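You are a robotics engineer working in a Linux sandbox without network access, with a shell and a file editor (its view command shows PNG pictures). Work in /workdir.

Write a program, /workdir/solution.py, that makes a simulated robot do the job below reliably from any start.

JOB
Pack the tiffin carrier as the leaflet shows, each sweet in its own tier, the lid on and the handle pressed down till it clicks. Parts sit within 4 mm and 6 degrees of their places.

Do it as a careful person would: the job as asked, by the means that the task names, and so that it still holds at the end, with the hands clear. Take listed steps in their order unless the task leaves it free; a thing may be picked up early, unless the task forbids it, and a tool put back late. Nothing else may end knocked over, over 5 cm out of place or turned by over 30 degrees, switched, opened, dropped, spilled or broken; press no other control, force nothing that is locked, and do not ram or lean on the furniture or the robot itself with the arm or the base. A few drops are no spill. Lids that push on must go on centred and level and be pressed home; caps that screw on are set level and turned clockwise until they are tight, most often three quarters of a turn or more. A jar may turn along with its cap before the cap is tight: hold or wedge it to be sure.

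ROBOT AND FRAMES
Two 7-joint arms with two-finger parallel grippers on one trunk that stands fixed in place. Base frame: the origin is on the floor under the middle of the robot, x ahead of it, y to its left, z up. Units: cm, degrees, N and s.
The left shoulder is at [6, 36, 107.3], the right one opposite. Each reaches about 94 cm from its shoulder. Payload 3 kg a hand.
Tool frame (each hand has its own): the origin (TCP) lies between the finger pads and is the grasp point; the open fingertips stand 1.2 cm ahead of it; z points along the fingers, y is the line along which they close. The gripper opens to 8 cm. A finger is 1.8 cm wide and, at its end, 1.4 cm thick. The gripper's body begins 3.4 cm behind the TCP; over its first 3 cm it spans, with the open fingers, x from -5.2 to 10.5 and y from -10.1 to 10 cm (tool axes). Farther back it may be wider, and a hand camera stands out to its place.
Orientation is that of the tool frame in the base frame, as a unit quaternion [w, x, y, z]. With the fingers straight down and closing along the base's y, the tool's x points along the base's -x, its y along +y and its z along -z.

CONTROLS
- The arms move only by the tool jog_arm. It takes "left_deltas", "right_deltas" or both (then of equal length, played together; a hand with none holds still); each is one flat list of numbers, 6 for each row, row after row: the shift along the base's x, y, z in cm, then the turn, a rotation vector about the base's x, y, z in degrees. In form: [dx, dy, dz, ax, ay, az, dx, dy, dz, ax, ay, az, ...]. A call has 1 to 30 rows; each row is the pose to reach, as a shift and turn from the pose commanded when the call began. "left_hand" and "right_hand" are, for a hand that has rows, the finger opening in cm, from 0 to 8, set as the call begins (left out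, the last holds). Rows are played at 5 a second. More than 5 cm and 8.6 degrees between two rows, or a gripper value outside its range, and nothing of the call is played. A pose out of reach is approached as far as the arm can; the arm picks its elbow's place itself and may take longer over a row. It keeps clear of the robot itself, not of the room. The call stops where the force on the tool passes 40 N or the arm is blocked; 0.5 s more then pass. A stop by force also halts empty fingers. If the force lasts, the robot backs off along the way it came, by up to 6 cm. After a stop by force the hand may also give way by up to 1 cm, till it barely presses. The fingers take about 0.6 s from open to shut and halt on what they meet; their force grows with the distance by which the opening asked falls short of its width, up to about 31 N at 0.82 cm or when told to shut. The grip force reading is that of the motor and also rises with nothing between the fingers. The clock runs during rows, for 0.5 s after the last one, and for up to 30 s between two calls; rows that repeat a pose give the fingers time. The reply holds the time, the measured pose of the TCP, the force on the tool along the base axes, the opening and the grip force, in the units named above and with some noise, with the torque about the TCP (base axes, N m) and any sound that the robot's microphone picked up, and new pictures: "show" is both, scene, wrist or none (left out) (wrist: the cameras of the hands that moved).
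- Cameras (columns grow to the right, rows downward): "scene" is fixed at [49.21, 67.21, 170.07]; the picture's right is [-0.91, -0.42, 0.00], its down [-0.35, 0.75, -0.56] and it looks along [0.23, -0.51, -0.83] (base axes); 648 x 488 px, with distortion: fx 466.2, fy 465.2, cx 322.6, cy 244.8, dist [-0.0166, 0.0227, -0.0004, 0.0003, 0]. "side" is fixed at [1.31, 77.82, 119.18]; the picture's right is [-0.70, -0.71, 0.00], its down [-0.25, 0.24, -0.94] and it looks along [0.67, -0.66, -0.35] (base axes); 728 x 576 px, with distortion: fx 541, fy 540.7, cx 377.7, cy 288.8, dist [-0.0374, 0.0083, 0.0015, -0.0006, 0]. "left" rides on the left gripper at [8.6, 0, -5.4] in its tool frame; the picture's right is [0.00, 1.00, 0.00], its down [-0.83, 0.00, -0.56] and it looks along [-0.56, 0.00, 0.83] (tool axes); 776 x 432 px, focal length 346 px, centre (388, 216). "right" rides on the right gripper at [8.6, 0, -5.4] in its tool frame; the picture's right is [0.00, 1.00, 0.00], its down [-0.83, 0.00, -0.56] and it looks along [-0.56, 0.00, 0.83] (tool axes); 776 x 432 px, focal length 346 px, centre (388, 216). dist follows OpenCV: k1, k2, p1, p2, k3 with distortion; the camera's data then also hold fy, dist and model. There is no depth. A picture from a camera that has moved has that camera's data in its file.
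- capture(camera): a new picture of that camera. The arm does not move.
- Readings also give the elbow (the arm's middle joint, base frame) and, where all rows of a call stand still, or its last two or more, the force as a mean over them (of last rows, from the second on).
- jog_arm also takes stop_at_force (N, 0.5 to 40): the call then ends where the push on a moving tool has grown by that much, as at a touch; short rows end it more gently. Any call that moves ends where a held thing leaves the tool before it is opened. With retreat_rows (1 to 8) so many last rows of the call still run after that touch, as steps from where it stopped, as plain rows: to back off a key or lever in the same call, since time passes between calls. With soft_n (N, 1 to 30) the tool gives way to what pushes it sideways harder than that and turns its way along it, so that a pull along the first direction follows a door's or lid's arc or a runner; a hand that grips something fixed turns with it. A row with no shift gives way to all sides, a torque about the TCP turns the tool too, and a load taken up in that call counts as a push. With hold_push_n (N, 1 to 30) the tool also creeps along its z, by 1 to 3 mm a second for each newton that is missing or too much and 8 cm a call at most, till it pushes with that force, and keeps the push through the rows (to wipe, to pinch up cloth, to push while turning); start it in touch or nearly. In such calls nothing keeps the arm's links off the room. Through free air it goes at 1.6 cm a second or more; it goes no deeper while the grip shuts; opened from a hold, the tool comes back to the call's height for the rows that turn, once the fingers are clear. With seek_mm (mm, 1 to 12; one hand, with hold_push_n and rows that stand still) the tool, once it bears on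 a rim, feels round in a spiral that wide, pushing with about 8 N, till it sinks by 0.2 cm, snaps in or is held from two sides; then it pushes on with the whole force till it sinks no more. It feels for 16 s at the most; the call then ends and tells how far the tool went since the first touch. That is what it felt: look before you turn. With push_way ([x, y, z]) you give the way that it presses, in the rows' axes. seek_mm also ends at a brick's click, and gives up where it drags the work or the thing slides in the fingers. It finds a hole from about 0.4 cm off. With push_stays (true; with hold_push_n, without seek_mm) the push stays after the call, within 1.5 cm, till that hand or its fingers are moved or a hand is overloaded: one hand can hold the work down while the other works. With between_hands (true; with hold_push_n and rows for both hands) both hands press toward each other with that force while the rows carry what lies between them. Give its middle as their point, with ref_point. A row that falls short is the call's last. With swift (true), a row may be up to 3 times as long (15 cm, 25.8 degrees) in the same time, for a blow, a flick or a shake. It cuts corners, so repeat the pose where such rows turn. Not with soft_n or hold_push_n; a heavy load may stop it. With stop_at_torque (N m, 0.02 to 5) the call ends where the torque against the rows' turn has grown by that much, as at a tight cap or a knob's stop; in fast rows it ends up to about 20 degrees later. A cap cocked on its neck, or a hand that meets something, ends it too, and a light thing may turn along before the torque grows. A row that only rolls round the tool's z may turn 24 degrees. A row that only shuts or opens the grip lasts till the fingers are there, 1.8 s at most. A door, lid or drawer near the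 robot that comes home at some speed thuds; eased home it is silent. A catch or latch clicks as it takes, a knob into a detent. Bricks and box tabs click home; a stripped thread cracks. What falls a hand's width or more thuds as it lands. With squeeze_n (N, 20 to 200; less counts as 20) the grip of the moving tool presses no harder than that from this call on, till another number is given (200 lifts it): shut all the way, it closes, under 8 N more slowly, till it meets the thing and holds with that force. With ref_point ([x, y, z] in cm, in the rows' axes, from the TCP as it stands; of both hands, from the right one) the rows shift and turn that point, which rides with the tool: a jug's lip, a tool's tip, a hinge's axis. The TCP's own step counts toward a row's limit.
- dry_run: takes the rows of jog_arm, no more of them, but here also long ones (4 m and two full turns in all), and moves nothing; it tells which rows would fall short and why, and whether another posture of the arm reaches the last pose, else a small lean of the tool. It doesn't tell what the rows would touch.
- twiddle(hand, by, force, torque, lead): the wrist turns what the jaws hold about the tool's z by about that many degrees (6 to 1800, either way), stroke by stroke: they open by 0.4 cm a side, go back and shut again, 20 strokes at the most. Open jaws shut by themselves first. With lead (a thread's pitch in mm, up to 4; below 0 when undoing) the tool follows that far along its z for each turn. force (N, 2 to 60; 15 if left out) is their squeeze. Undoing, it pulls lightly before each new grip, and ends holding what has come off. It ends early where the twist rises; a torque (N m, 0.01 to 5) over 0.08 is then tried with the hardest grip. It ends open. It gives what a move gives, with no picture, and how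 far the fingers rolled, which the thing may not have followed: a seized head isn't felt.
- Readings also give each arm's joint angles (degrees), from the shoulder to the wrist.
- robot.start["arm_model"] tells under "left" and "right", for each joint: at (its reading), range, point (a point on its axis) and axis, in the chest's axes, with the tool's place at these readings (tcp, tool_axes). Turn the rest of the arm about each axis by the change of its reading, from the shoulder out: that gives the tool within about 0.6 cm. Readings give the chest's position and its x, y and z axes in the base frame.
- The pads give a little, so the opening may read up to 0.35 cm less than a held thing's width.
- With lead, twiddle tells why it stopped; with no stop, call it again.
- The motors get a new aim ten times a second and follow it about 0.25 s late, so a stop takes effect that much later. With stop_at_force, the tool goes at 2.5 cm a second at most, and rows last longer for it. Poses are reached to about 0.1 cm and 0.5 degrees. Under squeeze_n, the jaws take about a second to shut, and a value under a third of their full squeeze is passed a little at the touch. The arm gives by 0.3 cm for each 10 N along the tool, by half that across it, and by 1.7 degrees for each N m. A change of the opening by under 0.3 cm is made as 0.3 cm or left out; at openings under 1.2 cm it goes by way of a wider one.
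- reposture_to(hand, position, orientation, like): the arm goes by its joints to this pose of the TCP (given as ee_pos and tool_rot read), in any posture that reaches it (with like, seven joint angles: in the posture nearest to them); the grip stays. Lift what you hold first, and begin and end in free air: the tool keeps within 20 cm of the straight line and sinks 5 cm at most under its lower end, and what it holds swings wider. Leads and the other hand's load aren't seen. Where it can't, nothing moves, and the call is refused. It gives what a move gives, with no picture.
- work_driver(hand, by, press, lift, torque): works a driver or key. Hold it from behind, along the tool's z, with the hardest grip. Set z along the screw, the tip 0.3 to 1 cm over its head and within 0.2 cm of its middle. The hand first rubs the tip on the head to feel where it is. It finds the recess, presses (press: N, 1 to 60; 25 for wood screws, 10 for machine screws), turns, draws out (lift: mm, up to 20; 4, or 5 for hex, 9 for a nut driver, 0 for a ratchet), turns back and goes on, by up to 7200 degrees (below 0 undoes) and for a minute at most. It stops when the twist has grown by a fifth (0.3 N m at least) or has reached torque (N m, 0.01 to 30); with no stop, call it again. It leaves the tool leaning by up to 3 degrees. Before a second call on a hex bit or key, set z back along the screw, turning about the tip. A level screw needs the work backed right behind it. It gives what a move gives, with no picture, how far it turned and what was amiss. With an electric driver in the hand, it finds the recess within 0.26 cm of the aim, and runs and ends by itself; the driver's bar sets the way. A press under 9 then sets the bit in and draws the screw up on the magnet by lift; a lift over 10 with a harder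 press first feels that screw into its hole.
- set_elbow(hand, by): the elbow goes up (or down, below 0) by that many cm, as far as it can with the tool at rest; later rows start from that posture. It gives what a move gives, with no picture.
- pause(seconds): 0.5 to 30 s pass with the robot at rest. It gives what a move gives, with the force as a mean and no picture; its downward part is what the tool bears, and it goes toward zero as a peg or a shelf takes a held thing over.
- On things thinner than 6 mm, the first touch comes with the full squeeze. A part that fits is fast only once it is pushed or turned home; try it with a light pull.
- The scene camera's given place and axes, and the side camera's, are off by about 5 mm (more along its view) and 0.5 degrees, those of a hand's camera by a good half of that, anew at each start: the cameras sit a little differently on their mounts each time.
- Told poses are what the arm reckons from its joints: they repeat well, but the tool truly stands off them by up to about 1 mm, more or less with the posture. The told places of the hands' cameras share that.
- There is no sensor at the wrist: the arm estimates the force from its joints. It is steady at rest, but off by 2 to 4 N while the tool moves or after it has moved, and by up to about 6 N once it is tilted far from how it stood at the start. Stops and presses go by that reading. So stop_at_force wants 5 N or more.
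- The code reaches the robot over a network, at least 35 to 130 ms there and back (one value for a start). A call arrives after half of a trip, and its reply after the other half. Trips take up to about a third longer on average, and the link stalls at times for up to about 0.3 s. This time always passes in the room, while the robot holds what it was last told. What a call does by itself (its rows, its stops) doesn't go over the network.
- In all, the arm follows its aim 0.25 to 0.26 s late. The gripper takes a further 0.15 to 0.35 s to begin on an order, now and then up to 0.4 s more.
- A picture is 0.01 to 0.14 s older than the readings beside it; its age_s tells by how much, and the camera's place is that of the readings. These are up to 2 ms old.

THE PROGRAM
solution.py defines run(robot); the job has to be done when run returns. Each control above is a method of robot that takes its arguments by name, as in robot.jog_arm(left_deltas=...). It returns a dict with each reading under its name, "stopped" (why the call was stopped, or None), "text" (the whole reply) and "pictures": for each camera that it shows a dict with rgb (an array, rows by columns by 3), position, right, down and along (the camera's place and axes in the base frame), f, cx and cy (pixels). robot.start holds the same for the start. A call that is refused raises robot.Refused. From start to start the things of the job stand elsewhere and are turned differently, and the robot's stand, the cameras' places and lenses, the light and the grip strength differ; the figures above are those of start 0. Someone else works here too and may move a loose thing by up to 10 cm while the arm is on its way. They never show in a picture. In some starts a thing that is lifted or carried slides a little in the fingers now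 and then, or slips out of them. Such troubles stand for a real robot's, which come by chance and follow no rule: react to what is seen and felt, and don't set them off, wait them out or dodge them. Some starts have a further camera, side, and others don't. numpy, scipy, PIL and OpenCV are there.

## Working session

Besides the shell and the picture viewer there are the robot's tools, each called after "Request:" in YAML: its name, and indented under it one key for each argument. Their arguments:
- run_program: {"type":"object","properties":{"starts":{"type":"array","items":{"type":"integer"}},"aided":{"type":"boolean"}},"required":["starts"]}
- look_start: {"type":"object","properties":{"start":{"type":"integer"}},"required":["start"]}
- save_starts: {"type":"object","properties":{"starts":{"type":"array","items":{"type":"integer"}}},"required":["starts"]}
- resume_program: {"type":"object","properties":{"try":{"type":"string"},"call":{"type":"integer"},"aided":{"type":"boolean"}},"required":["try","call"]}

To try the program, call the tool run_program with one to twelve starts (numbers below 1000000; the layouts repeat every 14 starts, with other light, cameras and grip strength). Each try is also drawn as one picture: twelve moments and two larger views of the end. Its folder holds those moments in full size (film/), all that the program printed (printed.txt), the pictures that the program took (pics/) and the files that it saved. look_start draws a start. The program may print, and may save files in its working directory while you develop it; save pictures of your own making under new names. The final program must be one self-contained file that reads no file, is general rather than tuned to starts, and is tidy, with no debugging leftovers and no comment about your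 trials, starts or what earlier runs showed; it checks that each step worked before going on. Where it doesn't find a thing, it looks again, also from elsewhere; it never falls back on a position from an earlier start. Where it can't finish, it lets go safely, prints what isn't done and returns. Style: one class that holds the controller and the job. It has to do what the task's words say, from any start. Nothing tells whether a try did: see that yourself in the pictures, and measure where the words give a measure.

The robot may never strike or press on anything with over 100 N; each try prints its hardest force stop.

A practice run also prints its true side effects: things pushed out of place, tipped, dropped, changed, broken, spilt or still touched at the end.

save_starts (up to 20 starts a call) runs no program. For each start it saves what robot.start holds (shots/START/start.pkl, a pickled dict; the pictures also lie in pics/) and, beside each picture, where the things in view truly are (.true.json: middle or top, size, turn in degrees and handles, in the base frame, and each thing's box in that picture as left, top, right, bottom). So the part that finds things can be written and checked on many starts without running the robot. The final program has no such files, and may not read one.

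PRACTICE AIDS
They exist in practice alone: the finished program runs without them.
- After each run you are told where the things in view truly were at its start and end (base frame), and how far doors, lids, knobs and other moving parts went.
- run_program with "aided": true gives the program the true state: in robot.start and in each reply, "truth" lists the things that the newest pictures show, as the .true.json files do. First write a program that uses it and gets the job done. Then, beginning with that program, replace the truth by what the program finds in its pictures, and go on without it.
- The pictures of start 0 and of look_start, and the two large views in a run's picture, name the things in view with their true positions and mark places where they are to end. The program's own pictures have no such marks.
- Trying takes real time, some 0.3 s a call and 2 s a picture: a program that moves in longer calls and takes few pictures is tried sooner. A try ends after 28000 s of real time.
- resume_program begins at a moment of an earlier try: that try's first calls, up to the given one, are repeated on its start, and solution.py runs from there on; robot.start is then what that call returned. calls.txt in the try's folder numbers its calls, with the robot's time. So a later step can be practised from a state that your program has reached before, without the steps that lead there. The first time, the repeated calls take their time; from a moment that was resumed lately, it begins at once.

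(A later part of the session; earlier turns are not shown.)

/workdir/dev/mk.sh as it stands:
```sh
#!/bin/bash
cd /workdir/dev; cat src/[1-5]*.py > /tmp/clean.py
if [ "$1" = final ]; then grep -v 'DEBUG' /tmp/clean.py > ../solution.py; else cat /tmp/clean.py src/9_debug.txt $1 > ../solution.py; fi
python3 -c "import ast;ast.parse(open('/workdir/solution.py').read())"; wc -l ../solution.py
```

```bash
cd /workdir/dev; ./mk.sh final; grep -c -i debug ../solution.py; awk 'length>110' ../solution.py; cp ../solution.py final_062.py; rm -rf src_062; cp -r src src_062; diff final_056.py final_062.py
```

```text
1604 ../solution.py
0
812a813,818
> def takeover_cost(world, handle):
>     """What it costs the left hand to come in and take the handle, which is held out in that pose."""
>     return max(place_cost(world, "handle", "left", handle @ HANDLE_GRIP @ raised(back), 5)
>                for back in (0, -6, -12))
> 
> 
823c829
<         goals.append((cost + place_cost(world, name, "left", offer @ HANDLE_GRIP, 5), offer))
---
>         goals.append((cost + takeover_cost(world, offer), offer))
1406c1412,1415
<             return self.tool("right") @ self.loads["right"].pose @ HANDLE_GRIP
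---
>             handle = self.tool("right") @ self.loads["right"].pose
>             if takeover_cost(self.world(), handle) == np.inf:
>                 raise RuntimeError("the left hand has no room to take the handle as it hangs")
>             return handle @ HANDLE_GRIP
1518c1527
<         for slack in (0.2, 0.25, 0.3, 0.33) if name in SWEETS else (1.0,) if name in TIERS else (0.5, 0.5):
---
>         for slack in (0.15, 0.2, 0.25, 0.3) if name in SWEETS else (1.0,) if name in TIERS else (0.5, 0.5):
1525c1534
<             elif not locked and (aside > slack or abs(up) > 0.4 or turn > 4.5):
---
>             elif not locked and (aside > max(slack, 0.25) or abs(up) > 0.4 or turn > 4.5):
```

Request:
run_program:
  starts: [162,163,164,165,166,167,168,169,170,171,172,173]

```text
start 162: the program ran to its end; ended at 503 s after 382 calls; force stops 0; side effects: none; picture: runs/062_start162/film.png
truly, at the start (base frame, cm): tiffin frame middle [82.8, 16.9, 80.7], turned 146.0 degrees; green tiffin tier middle [79.8, 39.8, 74.6], turned 156.0 degrees; palm cake middle [60.3, 19.3, 73.6], turned 69.0 degrees; yellow tiffin tier middle [62.3, 35.6, 74.6], turned 101.0 degrees; cotton cake middle [58.8, 2.9, 74.1], turned -121.0 degrees; blue tiffin tier middle [81.5, -1.6, 74.6], turned -91.0 degrees; coconut custard middle [71.9, -25.2, 73.6], turned -157.0 degrees; tiffin lid middle [80.0, 57.0, 73.8], turned -109.0 degrees; tiffin handle middle [85.2, -22.1, 73.3], turned -116.0 degrees; sweets board middle [64.5, -5.0, 72.4], turned -90.0 degrees
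truly, at the end (base frame, cm): tiffin frame middle [65.9, 52.0, 80.7], turned -90.0 degrees; green tiffin tier middle [65.9, 52.0, 74.9], turned -91.0 degrees; palm cake middle [66.0, 52.1, 74.5], turned -173.0 degrees; yellow tiffin tier middle [66.0, 52.1, 79.7], turned 90.0 degrees; cotton cake middle [66.1, 52.0, 79.3], turned -165.0 degrees; blue tiffin tier middle [66.0, 52.1, 84.5], turned -90.0 degrees; coconut custard middle [66.0, 52.1, 84.1], turned 113.0 degrees; tiffin lid middle [66.0, 52.1, 88.3], turned -110.0 degrees; tiffin handle middle [65.9, 52.0, 91.5], turned -90.0 degrees
The carrier is packed and its handle has clicked.

start 163: the program ran to its end; ended at 516 s after 358 calls; force stops 0; side effects: none; picture: runs/062_start163/film.png
truly, at the start (base frame, cm): tiffin frame middle [81.2, 12.1, 80.7], turned -20.0 degrees; green tiffin tier middle [82.9, 48.9, 74.6], turned 53.0 degrees; palm cake middle [63.9, 4.4, 73.6], turned -104.0 degrees; yellow tiffin tier middle [64.2, 17.5, 74.6], turned 101.0 degrees; cotton cake middle [84.1, 28.1, 73.6], turned 39.0 degrees; blue tiffin tier middle [83.1, -6.7, 74.6], turned -175.0 degrees; coconut custard middle [57.5, -5.5, 73.6], turned -110.0 degrees; tiffin lid middle [64.9, 45.3, 73.8], turned -29.0 degrees; tiffin handle middle [78.1, -23.5, 73.3], turned -138.0 degrees; sweets board middle [64.5, -10.0, 72.4], turned -90.0 degrees
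truly, at the end (base frame, cm): tiffin frame middle [71.0, 69.8, 80.7], turned 89.0 degrees; green tiffin tier middle [71.0, 69.8, 74.9], turned 89.0 degrees; palm cake middle [71.1, 69.8, 74.5], turned -106.0 degrees; yellow tiffin tier middle [71.0, 69.8, 79.7], turned 89.0 degrees; cotton cake middle [71.0, 69.7, 79.3], turned -39.0 degrees; blue tiffin tier middle [71.1, 69.9, 84.5], turned -91.0 degrees; coconut custard middle [71.1, 69.9, 84.1], turned -128.0 degrees; tiffin lid middle [71.0, 69.8, 88.3], turned -15.0 degrees; tiffin handle middle [71.0, 69.8, 91.5], turned -91.0 degrees
Trouble: the yellow tier isn't where it was.
The carrier is packed and its handle has clicked.

start 164: the program ran to its end; ended at 484 s after 366 calls; force stops 0; side effects: none; picture: runs/062_start164/film.png
truly, at the start (base frame, cm): tiffin frame middle [66.1, 7.8, 80.7], turned -154.0 degrees; green tiffin tier middle [85.9, 32.8, 74.6], turned -133.0 degrees; palm cake middle [67.2, -24.3, 74.4], turned -167.0 degrees; yellow tiffin tier middle [64.5, 30.7, 74.6], turned 106.0 degrees; cotton cake middle [80.6, 18.9, 73.6], turned -113.0 degrees; blue tiffin tier middle [86.2, -8.6, 74.6], turned 135.0 degrees; coconut custard middle [76.2, -26.5, 73.6], turned -65.0 degrees; tiffin lid middle [66.4, 51.5, 73.8], turned -4.0 degrees; tiffin handle middle [91.0, -28.6, 73.3], turned -147.0 degrees; sweets board middle [64.2, -14.9, 72.4], turned -87.0 degrees
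truly, at the end (base frame, cm): tiffin frame middle [64.0, 13.9, 80.7], turned -90.0 degrees; green tiffin tier middle [64.0, 13.9, 74.9], turned 91.0 degrees; palm cake middle [63.9, 13.9, 74.5], turned -74.0 degrees; yellow tiffin tier middle [64.1, 13.9, 79.7], turned 90.0 degrees; cotton cake middle [64.0, 13.9, 79.3], turned -7.0 degrees; blue tiffin tier middle [64.0, 13.9, 84.5], turned 90.0 degrees; coconut custard middle [64.0, 13.9, 84.1], turned 8.0 degrees; tiffin lid middle [64.0, 13.9, 88.3], turned -34.0 degrees; tiffin handle middle [64.0, 13.9, 91.5], turned -90.0 degrees
The carrier is packed and its handle has clicked.

start 165: the program ran to its end; ended at 618 s after 471 calls; force stops 0; side effects: none; picture: runs/062_start165/film.png
truly, at the start (base frame, cm): tiffin frame middle [75.6, 15.6, 80.7], turned -82.0 degrees; green tiffin tier middle [90.4, 23.9, 74.6], turned -93.0 degrees; palm cake middle [61.1, 2.8, 74.1], turned -87.0 degrees; yellow tiffin tier middle [67.6, 33.6, 74.6], turned 13.0 degrees; cotton cake middle [63.7, 18.6, 73.6], turned -6.0 degrees; blue tiffin tier middle [78.7, -9.1, 74.6], turned 177.0 degrees; coconut custard middle [77.0, 1.6, 73.6], turned 81.0 degrees; tiffin lid middle [77.7, 52.9, 73.8], turned -75.0 degrees; tiffin handle middle [76.9, -27.9, 73.3], turned 116.0 degrees; sweets board middle [64.5, -10.0, 72.4], turned -90.0 degrees
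truly, at the end (base frame, cm): tiffin frame middle [65.9, 65.8, 80.7], turned -90.0 degrees; green tiffin tier middle [65.9, 65.8, 74.9], turned -90.0 degrees; palm cake middle [65.9, 65.9, 74.5], turned 68.0 degrees; yellow tiffin tier middle [65.9, 65.8, 79.7], turned -90.0 degrees; cotton cake middle [65.9, 65.8, 79.3], turned 10.0 degrees; blue tiffin tier middle [65.9, 65.7, 84.5], turned -90.0 degrees; coconut custard middle [65.9, 65.8, 84.1], turned 97.0 degrees; tiffin lid middle [65.8, 65.7, 88.3], turned -87.0 degrees; tiffin handle middle [65.9, 65.8, 91.5], turned -90.0 degrees
Trouble: the yellow tier slipped out of the fingers.
Trouble: the coconut custard isn't where it was.
Trouble: the coconut custard slipped out of the fingers.
Trouble: the coconut custard slipped out of the fingers.
The carrier is packed and its handle has clicked.

start 166: the program ran to its end; ended at 605 s after 454 calls; force stops 0; side effects: none; picture: runs/062_start166/film.png
truly, at the start (base frame, cm): tiffin frame middle [65.0, 27.8, 80.7], turned -30.0 degrees; green tiffin tier middle [91.7, 30.4, 74.6], turned -87.0 degrees; palm cake middle [68.6, -33.7, 73.6], turned -34.0 degrees; yellow tiffin tier middle [63.3, 5.8, 74.6], turned -85.0 degrees; cotton cake middle [78.5, 13.0, 73.6], turned -46.0 degrees; blue tiffin tier middle [88.3, -8.4, 74.6], turned -24.0 degrees; coconut custard middle [70.5, -16.6, 74.2], turned -49.0 degrees; tiffin lid middle [76.6, 52.1, 73.8], turned -150.0 degrees; tiffin handle middle [84.0, -25.5, 73.3], turned -22.0 degrees; sweets board middle [65.4, -14.9, 72.4], turned -90.0 degrees
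truly, at the end (base frame, cm): tiffin frame middle [65.0, 27.8, 80.7], turned -28.0 degrees; green tiffin tier middle [65.0, 27.7, 74.9], turned -28.0 degrees; palm cake middle [65.0, 27.6, 74.5], turned 42.0 degrees; yellow tiffin tier middle [65.0, 27.8, 79.7], turned -28.0 degrees; cotton cake middle [64.9, 28.0, 79.3], turned 12.0 degrees; blue tiffin tier middle [65.0, 27.7, 84.5], turned -28.0 degrees; coconut custard middle [65.0, 27.8, 84.1], turned 35.0 degrees; tiffin lid middle [65.0, 27.8, 88.3], turned -162.0 degrees; tiffin handle middle [65.0, 27.8, 91.5], turned -28.0 degrees
Trouble: the green tier isn't where it was.
The carrier is packed and its handle has clicked.

start 167: the program ran to its end; ended at 519 s after 378 calls; force stops 0; side effects: none; picture: runs/062_start167/film.png
truly, at the start (base frame, cm): tiffin frame middle [78.6, 12.2, 80.7], turned 47.0 degrees; green tiffin tier middle [82.8, 31.8, 74.6], turned -144.0 degrees; palm cake middle [58.3, -25.1, 74.0], turned 174.0 degrees; yellow tiffin tier middle [64.1, 32.8, 74.6], turned -112.0 degrees; cotton cake middle [64.4, 0.7, 73.6], turned 74.0 degrees; blue tiffin tier middle [77.7, -11.4, 74.6], turned -108.0 degrees; coconut custard middle [62.3, 11.5, 73.6], turned -7.0 degrees; tiffin lid middle [83.5, 54.7, 73.8], turned -96.0 degrees; tiffin handle middle [91.1, -30.9, 73.3], turned 140.0 degrees; sweets board middle [64.5, -15.0, 72.4], turned -90.0 degrees
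truly, at the end (base frame, cm): tiffin frame middle [78.6, 12.2, 80.7], turned 48.0 degrees; green tiffin tier middle [78.6, 12.1, 74.9], turned -132.0 degrees; palm cake middle [78.5, 12.2, 74.5], turned -138.0 degrees; yellow tiffin tier middle [78.7, 12.2, 79.7], turned -132.0 degrees; cotton cake middle [78.6, 12.3, 79.3], turned 92.0 degrees; blue tiffin tier middle [78.6, 12.3, 84.5], turned -132.0 degrees; coconut custard middle [78.6, 12.3, 84.1], turned -63.0 degrees; tiffin lid middle [78.6, 12.2, 88.3], turned -140.0 degrees; tiffin handle middle [78.6, 12.2, 91.5], turned -132.0 degrees
Trouble: the yellow tier slipped out of the fingers.
The carrier is packed and its handle has clicked.

start 168: the program ran to its end; ended at 545 s after 409 calls; force stops 0; side effects: none; picture: runs/062_start168/film.png
truly, at the start (base frame, cm): tiffin frame middle [76.3, 3.9, 80.7], turned -92.0 degrees; green tiffin tier middle [88.2, 30.6, 74.6], turned -96.0 degrees; palm cake middle [61.5, -35.6, 73.6], turned 131.0 degrees; yellow tiffin tier middle [69.9, 22.8, 74.6], turned -180.0 degrees; cotton cake middle [61.1, -12.4, 74.4], turned 113.0 degrees; blue tiffin tier middle [81.3, -14.1, 74.6], turned -152.0 degrees; coconut custard middle [60.8, -21.0, 74.4], turned 173.0 degrees; tiffin lid middle [72.7, 51.1, 73.8], turned -52.0 degrees; tiffin handle middle [81.3, -33.6, 73.3], turned -150.0 degrees; sweets board middle [63.6, -18.4, 72.4], turned -104.0 degrees
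truly, at the end (base frame, cm): tiffin frame middle [70.8, 2.7, 80.7], turned -90.0 degrees; green tiffin tier middle [70.7, 2.7, 74.9], turned 90.0 degrees; palm cake middle [70.6, 2.6, 74.5], turned 164.0 degrees; yellow tiffin tier middle [70.7, 2.7, 79.7], turned -90.0 degrees; cotton cake middle [70.7, 2.8, 79.3], turned 109.0 degrees; blue tiffin tier middle [70.8, 2.7, 84.5], turned -90.0 degrees; coconut custard middle [70.7, 2.8, 84.1], turned -112.0 degrees; tiffin lid middle [70.8, 2.8, 88.3], turned -82.0 degrees; tiffin handle middle [70.8, 2.7, 91.5], turned -90.0 degrees
The carrier is packed and its handle has clicked.

start 169: the program ran to its end; ended at 555 s after 428 calls; force stops 0; side effects: none; picture: runs/062_start169/film.png
truly, at the start (base frame, cm): tiffin frame middle [71.6, 10.5, 80.7], turned 84.0 degrees; green tiffin tier middle [84.0, 28.2, 74.6], turned -108.0 degrees; palm cake middle [62.9, -25.4, 74.1], turned 52.0 degrees; yellow tiffin tier middle [64.8, 41.8, 74.6], turned -78.0 degrees; cotton cake middle [61.8, -14.0, 74.4], turned 171.0 degrees; blue tiffin tier middle [85.4, -3.4, 74.6], turned -86.0 degrees; coconut custard middle [66.4, 25.8, 73.6], turned 72.0 degrees; tiffin lid middle [82.1, 48.7, 73.8], turned 146.0 degrees; tiffin handle middle [78.5, -21.3, 73.3], turned 161.0 degrees; sweets board middle [62.4, -12.6, 72.4], turned -84.0 degrees
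truly, at the end (base frame, cm): tiffin frame middle [68.0, 7.9, 80.7], turned 91.0 degrees; green tiffin tier middle [68.0, 7.8, 74.9], turned 91.0 degrees; palm cake middle [67.9, 7.8, 74.5], turned 80.0 degrees; yellow tiffin tier middle [68.0, 7.8, 79.7], turned -89.0 degrees; cotton cake middle [68.0, 7.9, 79.3], turned 144.0 degrees; blue tiffin tier middle [68.0, 7.8, 84.5], turned -89.0 degrees; coconut custard middle [68.0, 7.8, 84.1], turned 147.0 degrees; tiffin lid middle [68.0, 7.8, 88.3], turned 123.0 degrees; tiffin handle middle [68.0, 7.9, 91.5], turned -89.0 degrees
Trouble: the lid slipped out of the fingers.
Trouble: the lid slipped out of the fingers.
The carrier is packed and its handle has clicked.

start 170: the program ran to its end; ended at 593 s after 425 calls; force stops 0; side effects: none; picture: runs/062_start170/film.png
truly, at the start (base frame, cm): tiffin frame middle [82.5, 24.8, 80.7], turned 26.0 degrees; green tiffin tier middle [81.2, 59.3, 74.6], turned 71.0 degrees; palm cake middle [71.2, -18.1, 73.6], turned 16.0 degrees; yellow tiffin tier middle [71.4, 41.3, 74.6], turned 168.0 degrees; cotton cake middle [65.0, 20.9, 74.4], turned -179.0 degrees; blue tiffin tier middle [83.7, 5.9, 74.6], turned -31.0 degrees; coconut custard middle [58.9, -1.8, 73.6], turned -68.0 degrees; tiffin lid middle [63.7, 63.3, 73.8], turned -72.0 degrees; tiffin handle middle [90.3, -14.6, 73.3], turned 140.0 degrees; sweets board middle [65.9, 10.1, 72.4], turned -76.0 degrees
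truly, at the end (base frame, cm): tiffin frame middle [82.6, 24.8, 80.7], turned 26.0 degrees; green tiffin tier middle [82.6, 24.8, 74.9], turned 26.0 degrees; palm cake middle [82.7, 24.8, 74.5], turned 41.0 degrees; yellow tiffin tier middle [82.6, 24.9, 79.7], turned -154.0 degrees; cotton cake middle [82.6, 24.8, 79.3], turned 148.0 degrees; blue tiffin tier middle [82.6, 24.9, 84.5], turned 25.0 degrees; coconut custard middle [82.6, 24.8, 84.1], turned -58.0 degrees; tiffin lid middle [82.7, 24.9, 88.3], turned -104.0 degrees; tiffin handle middle [82.6, 24.8, 91.5], turned 26.0 degrees
Trouble: the lid slipped out of the fingers.
Trouble: the handle slipped out of the fingers.
Trouble: the handle doesn't go down all the way.
Trouble: the handle slipped out of the fingers.
The carrier is packed and its handle has clicked.

start 171: the program ran to its end; ended at 535 s after 399 calls; force stops 0; side effects: none; picture: runs/062_start171/film.png
truly, at the start (base frame, cm): tiffin frame middle [80.9, 12.3, 80.7], turned -84.0 degrees; green tiffin tier middle [84.9, 32.8, 74.6], turned -174.0 degrees; palm cake middle [66.0, -19.3, 74.1], turned 74.0 degrees; yellow tiffin tier middle [65.6, 31.6, 74.6], turned -24.0 degrees; cotton cake middle [66.6, 16.9, 73.6], turned -112.0 degrees; blue tiffin tier middle [82.0, -8.0, 74.6], turned -23.0 degrees; coconut custard middle [58.8, 18.6, 73.6], turned 89.0 degrees; tiffin lid middle [86.5, 56.3, 73.8], turned 140.0 degrees; tiffin handle middle [79.7, -23.0, 73.3], turned 170.0 degrees; sweets board middle [64.6, -6.8, 72.4], turned -85.0 degrees
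truly, at the end (base frame, cm): tiffin frame middle [75.0, 8.0, 80.7], turned -90.0 degrees; green tiffin tier middle [75.0, 8.0, 74.9], turned -90.0 degrees; palm cake middle [75.0, 8.0, 74.5], turned 36.0 degrees; yellow tiffin tier middle [75.0, 8.1, 79.7], turned -90.0 degrees; cotton cake middle [75.1, 8.0, 79.3], turned -141.0 degrees; blue tiffin tier middle [75.0, 8.1, 84.5], turned -90.0 degrees; coconut custard middle [75.0, 8.0, 84.1], turned 149.0 degrees; tiffin lid middle [74.9, 8.1, 88.3], turned 52.0 degrees; tiffin handle middle [75.0, 8.0, 91.5], turned -90.0 degrees
Trouble: the lid slipped out of the fingers.
The carrier is packed and its handle has clicked.

start 172: the program ran to its end; ended at 539 s after 415 calls; force stops 0; side effects: none; picture: runs/062_start172/film.png
truly, at the start (base frame, cm): tiffin frame middle [83.0, 14.7, 80.7], turned 151.0 degrees; green tiffin tier middle [87.6, 38.8, 74.6], turned 74.0 degrees; palm cake middle [74.7, -31.9, 73.6], turned 152.0 degrees; yellow tiffin tier middle [65.8, 34.5, 74.6], turned 4.0 degrees; cotton cake middle [59.9, -9.9, 74.4], turned 47.0 degrees; blue tiffin tier middle [86.7, -7.3, 74.6], turned 105.0 degrees; coconut custard middle [74.9, -22.6, 73.6], turned 96.0 degrees; tiffin lid middle [70.8, 52.0, 73.8], turned -179.0 degrees; tiffin handle middle [71.8, -3.6, 73.3], turned 87.0 degrees; sweets board middle [61.5, -2.7, 72.4], turned -91.0 degrees
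truly, at the end (base frame, cm): tiffin frame middle [61.9, 16.0, 80.7], turned -90.0 degrees; green tiffin tier middle [61.8, 16.0, 74.9], turned -90.0 degrees; palm cake middle [61.7, 16.0, 74.5], turned -178.0 degrees; yellow tiffin tier middle [61.8, 15.9, 79.7], turned -90.0 degrees; cotton cake middle [61.8, 15.9, 79.3], turned 63.0 degrees; blue tiffin tier middle [61.8, 16.0, 84.5], turned 90.0 degrees; coconut custard middle [61.7, 15.9, 84.1], turned 168.0 degrees; tiffin lid middle [61.8, 15.9, 88.3], turned 145.0 degrees; tiffin handle middle [61.9, 16.0, 91.5], turned -90.0 degrees
Trouble: the lid slipped out of the fingers.
Trouble: the lid slipped out of the fingers.
The carrier is packed and its handle has clicked.

start 173: the program ran to its end; ended at 536 s after 407 calls; force stops 0; side effects: none; picture: runs/062_start173/film.png
truly, at the start (base frame, cm): tiffin frame middle [81.7, 13.3, 80.7], turned 107.0 degrees; green tiffin tier middle [82.9, 34.5, 74.6], turned 5.0 degrees; palm cake middle [67.9, 6.7, 73.6], turned 141.0 degrees; yellow tiffin tier middle [64.1, 23.4, 74.6], turned -36.0 degrees; cotton cake middle [57.7, -11.5, 73.6], turned -47.0 degrees; blue tiffin tier middle [79.2, -12.7, 74.6], turned -88.0 degrees; coconut custard middle [60.8, -22.6, 74.1], turned 69.0 degrees; tiffin lid middle [90.7, 50.8, 73.8], turned 180.0 degrees; tiffin handle middle [79.6, -30.0, 73.3], turned -148.0 degrees; sweets board middle [64.5, -10.0, 72.4], turned -90.0 degrees
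truly, at the end (base frame, cm): tiffin frame middle [66.9, 60.0, 80.7], turned 90.0 degrees; green tiffin tier middle [67.0, 59.9, 74.9], turned 89.0 degrees; palm cake middle [66.9, 60.0, 74.5], turned -162.0 degrees; yellow tiffin tier middle [67.0, 59.9, 79.7], turned -90.0 degrees; cotton cake middle [67.0, 60.0, 79.3], turned 13.0 degrees; blue tiffin tier middle [66.9, 59.9, 84.5], turned -90.0 degrees; coconut custard middle [67.0, 59.9, 84.1], turned 22.0 degrees; tiffin lid middle [67.1, 59.8, 88.3], turned -31.0 degrees; tiffin handle middle [66.9, 60.0, 91.5], turned -90.0 degrees
Trouble: the palm cake isn't where it was.
The carrier is packed and its handle has clicked.
```

View /workdir/runs/062_start170/film.png

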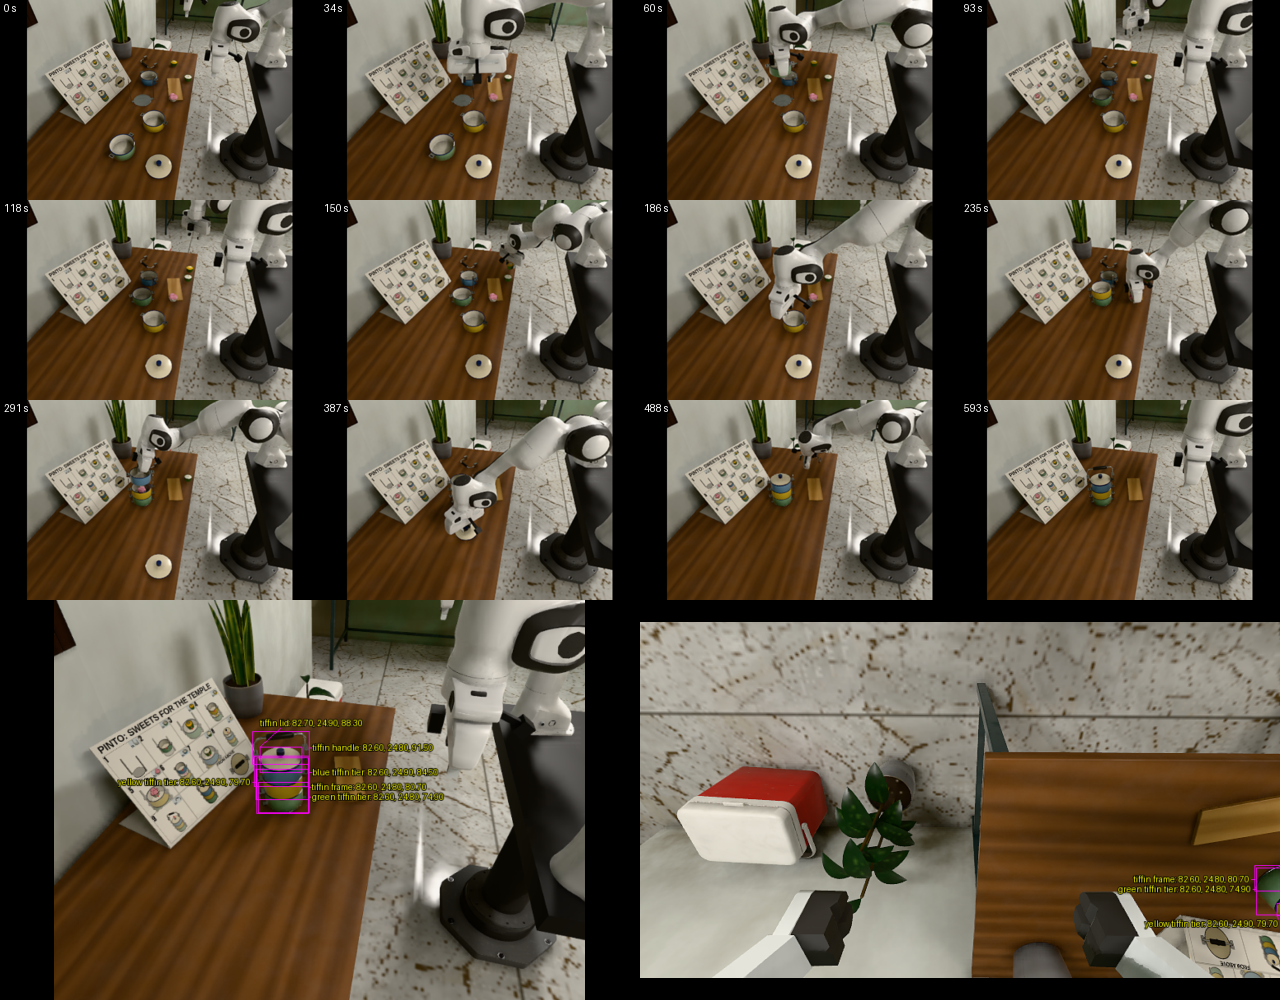

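```bash
cd /workdir; cmp solution.py runs/062_start170/solution.py && echo "delivered file = tested file"; grep -n -i -E "debug|truth|pickle|open\(|np\.load|imread|sleep|trial|earlier" solution.py; grep -c slipped runs/062_*/printed.txt; cat runs/062_*/printed.txt | grep -c slipped; grep -n "#" solution.py | cut -c1-150
```

```text
delivered file = tested file
445:        trials = np.r_[np.zeros((1, 6)), random.normal(size=(500, 6)) * width]
447:        scores = edge_scores(part, where, views, others, pivot, trials)
448:        best = trials[np.argsort(0.004 * (((change + trials) / spread) ** 2).sum(1) - scores)[:12]]
runs/062_start162/printed.txt:0
runs/062_start163/printed.txt:0
runs/062_start164/printed.txt:0
runs/062_start165/printed.txt:3
runs/062_start166/printed.txt:0
runs/062_start167/printed.txt:1
runs/062_start168/printed.txt:0
runs/062_start169/printed.txt:2
runs/062_start170/printed.txt:3
runs/062_start171/printed.txt:1
runs/062_start172/printed.txt:2
runs/062_start173/printed.txt:0
12
21:# ------------------------------------------------------------------------------ geometry
90:# ------------------------------------------------------------------------------ the parts
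91:# An edge row is a point, a direction and a radius: 0 for a sharp edge, else one of the two
92:# outlines of a round bar.
205:ORDER = list(SHAPES)  # as on the leaflet
207:SEATS = dict(zip(ORDER, [0, 0.32, 0.92, 5.12, 5.72, 9.92, 10.52, 14.55, 15.8]))  # heights in the carrier
239:# ------------------------------------------------------------------------------ seeing
242:MOUNT = pose((8.6, 0, -5.4), (0, -34.2, 0)) @ turned(90)  # the camera in the tool frame
247:BOARD = 0.8  # thickness of the board on which sweets may lie
248:ON_SIDE, ON_TOP = 73, 180  # the tilts at which an overturned sweet comes to rest
252:# Mean and spread of log brightness (against the table), log red/green and log green/blue.
462:    if part.hub is not None:  # the round edges fit at any turn, so lugs and uprights must be met too
613:# ------------------------------------------------------------------------------ planning
614:# A world maps the names of the things that stand on the table to their shapes and poses.
617:SWEET_RELEASE = 5.3  # an opening just clear of a sweet, that fits inside a tier
618:TRANSIT = TABLE + 26  # a height of the TCP at which hand and load pass over the carrier
620:NEAR_EDGE = 54.5  # x of the table's edge
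621:HANDLE_GRIP = pose((0, 0, 6.6), (0, 180, 0))  # the tool on the upright handle
622:OFFER = turned(180) @ pose(turn=(41, 0, 0))  # the handle as the right hand holds it out to the left
670:            # Pinched aslant from outside, a tier tips up until its wall lies flat on the pads.
679:             for tool in [HANDLE_GRIP @ turned(yaw) @ pose(turn=(0, lean, 0))]]  # for the upright handle
865:        corners[:, 1] -= 0.25 * CORNERS[:, 1] * CORNERS[:, 2]  # the fingers taper
1037:# ------------------------------------------------------------------------------ the job
1042:SEARCH_ORDER = ["lid", *TIERS, *SWEETS, "frame", "handle"]  # the most distinctive first
1043:SOFT_OPENINGS = (4.6, 4.5, 4.4)  # one of them holds a sweet with about 2 N
1044:PLAY = np.array([0.3, 0.08, 0.3, 1.5, 3, 1.5])  # how far a part shifts and turns in the fingers (tool axes)
1046:EASY_POSTURE = [0, -15, 0, 135, 0, 55, 0]  # joint angles with the elbow up
1047:TIP = 17.5  # height of the uprights
1048:TRIES = 10  # for each part
1056:        self.mounts = {hand: np.eye(4) for hand in SIDES}  # corrections of the cameras' poses
1057:        self.places = {}  # where the things on the table stand; "frame" is the growing carrier
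1058:        self.loads = {}  # for a hand that holds a part: its name and its pose in the tool frame
1059:        self.packed = 1  # how many parts of ORDER the carrier is made of
1060:        self.bare = np.zeros(GRID.shape[:2], bool)  # where there is room on the table top
1063:    # -------------------------------------------------------------------------- moving
1168:    # -------------------------------------------------------------------------- looking
1203:            if name in TIERS:  # it may have slid down the uprights or caught on their tips
1302:    # -------------------------------------------------------------------------- handling
1335:        if not overturned(name, self.places[name]):  # coloured areas can't be judged from so near
1406:    # -------------------------------------------------------------------------- packing
```

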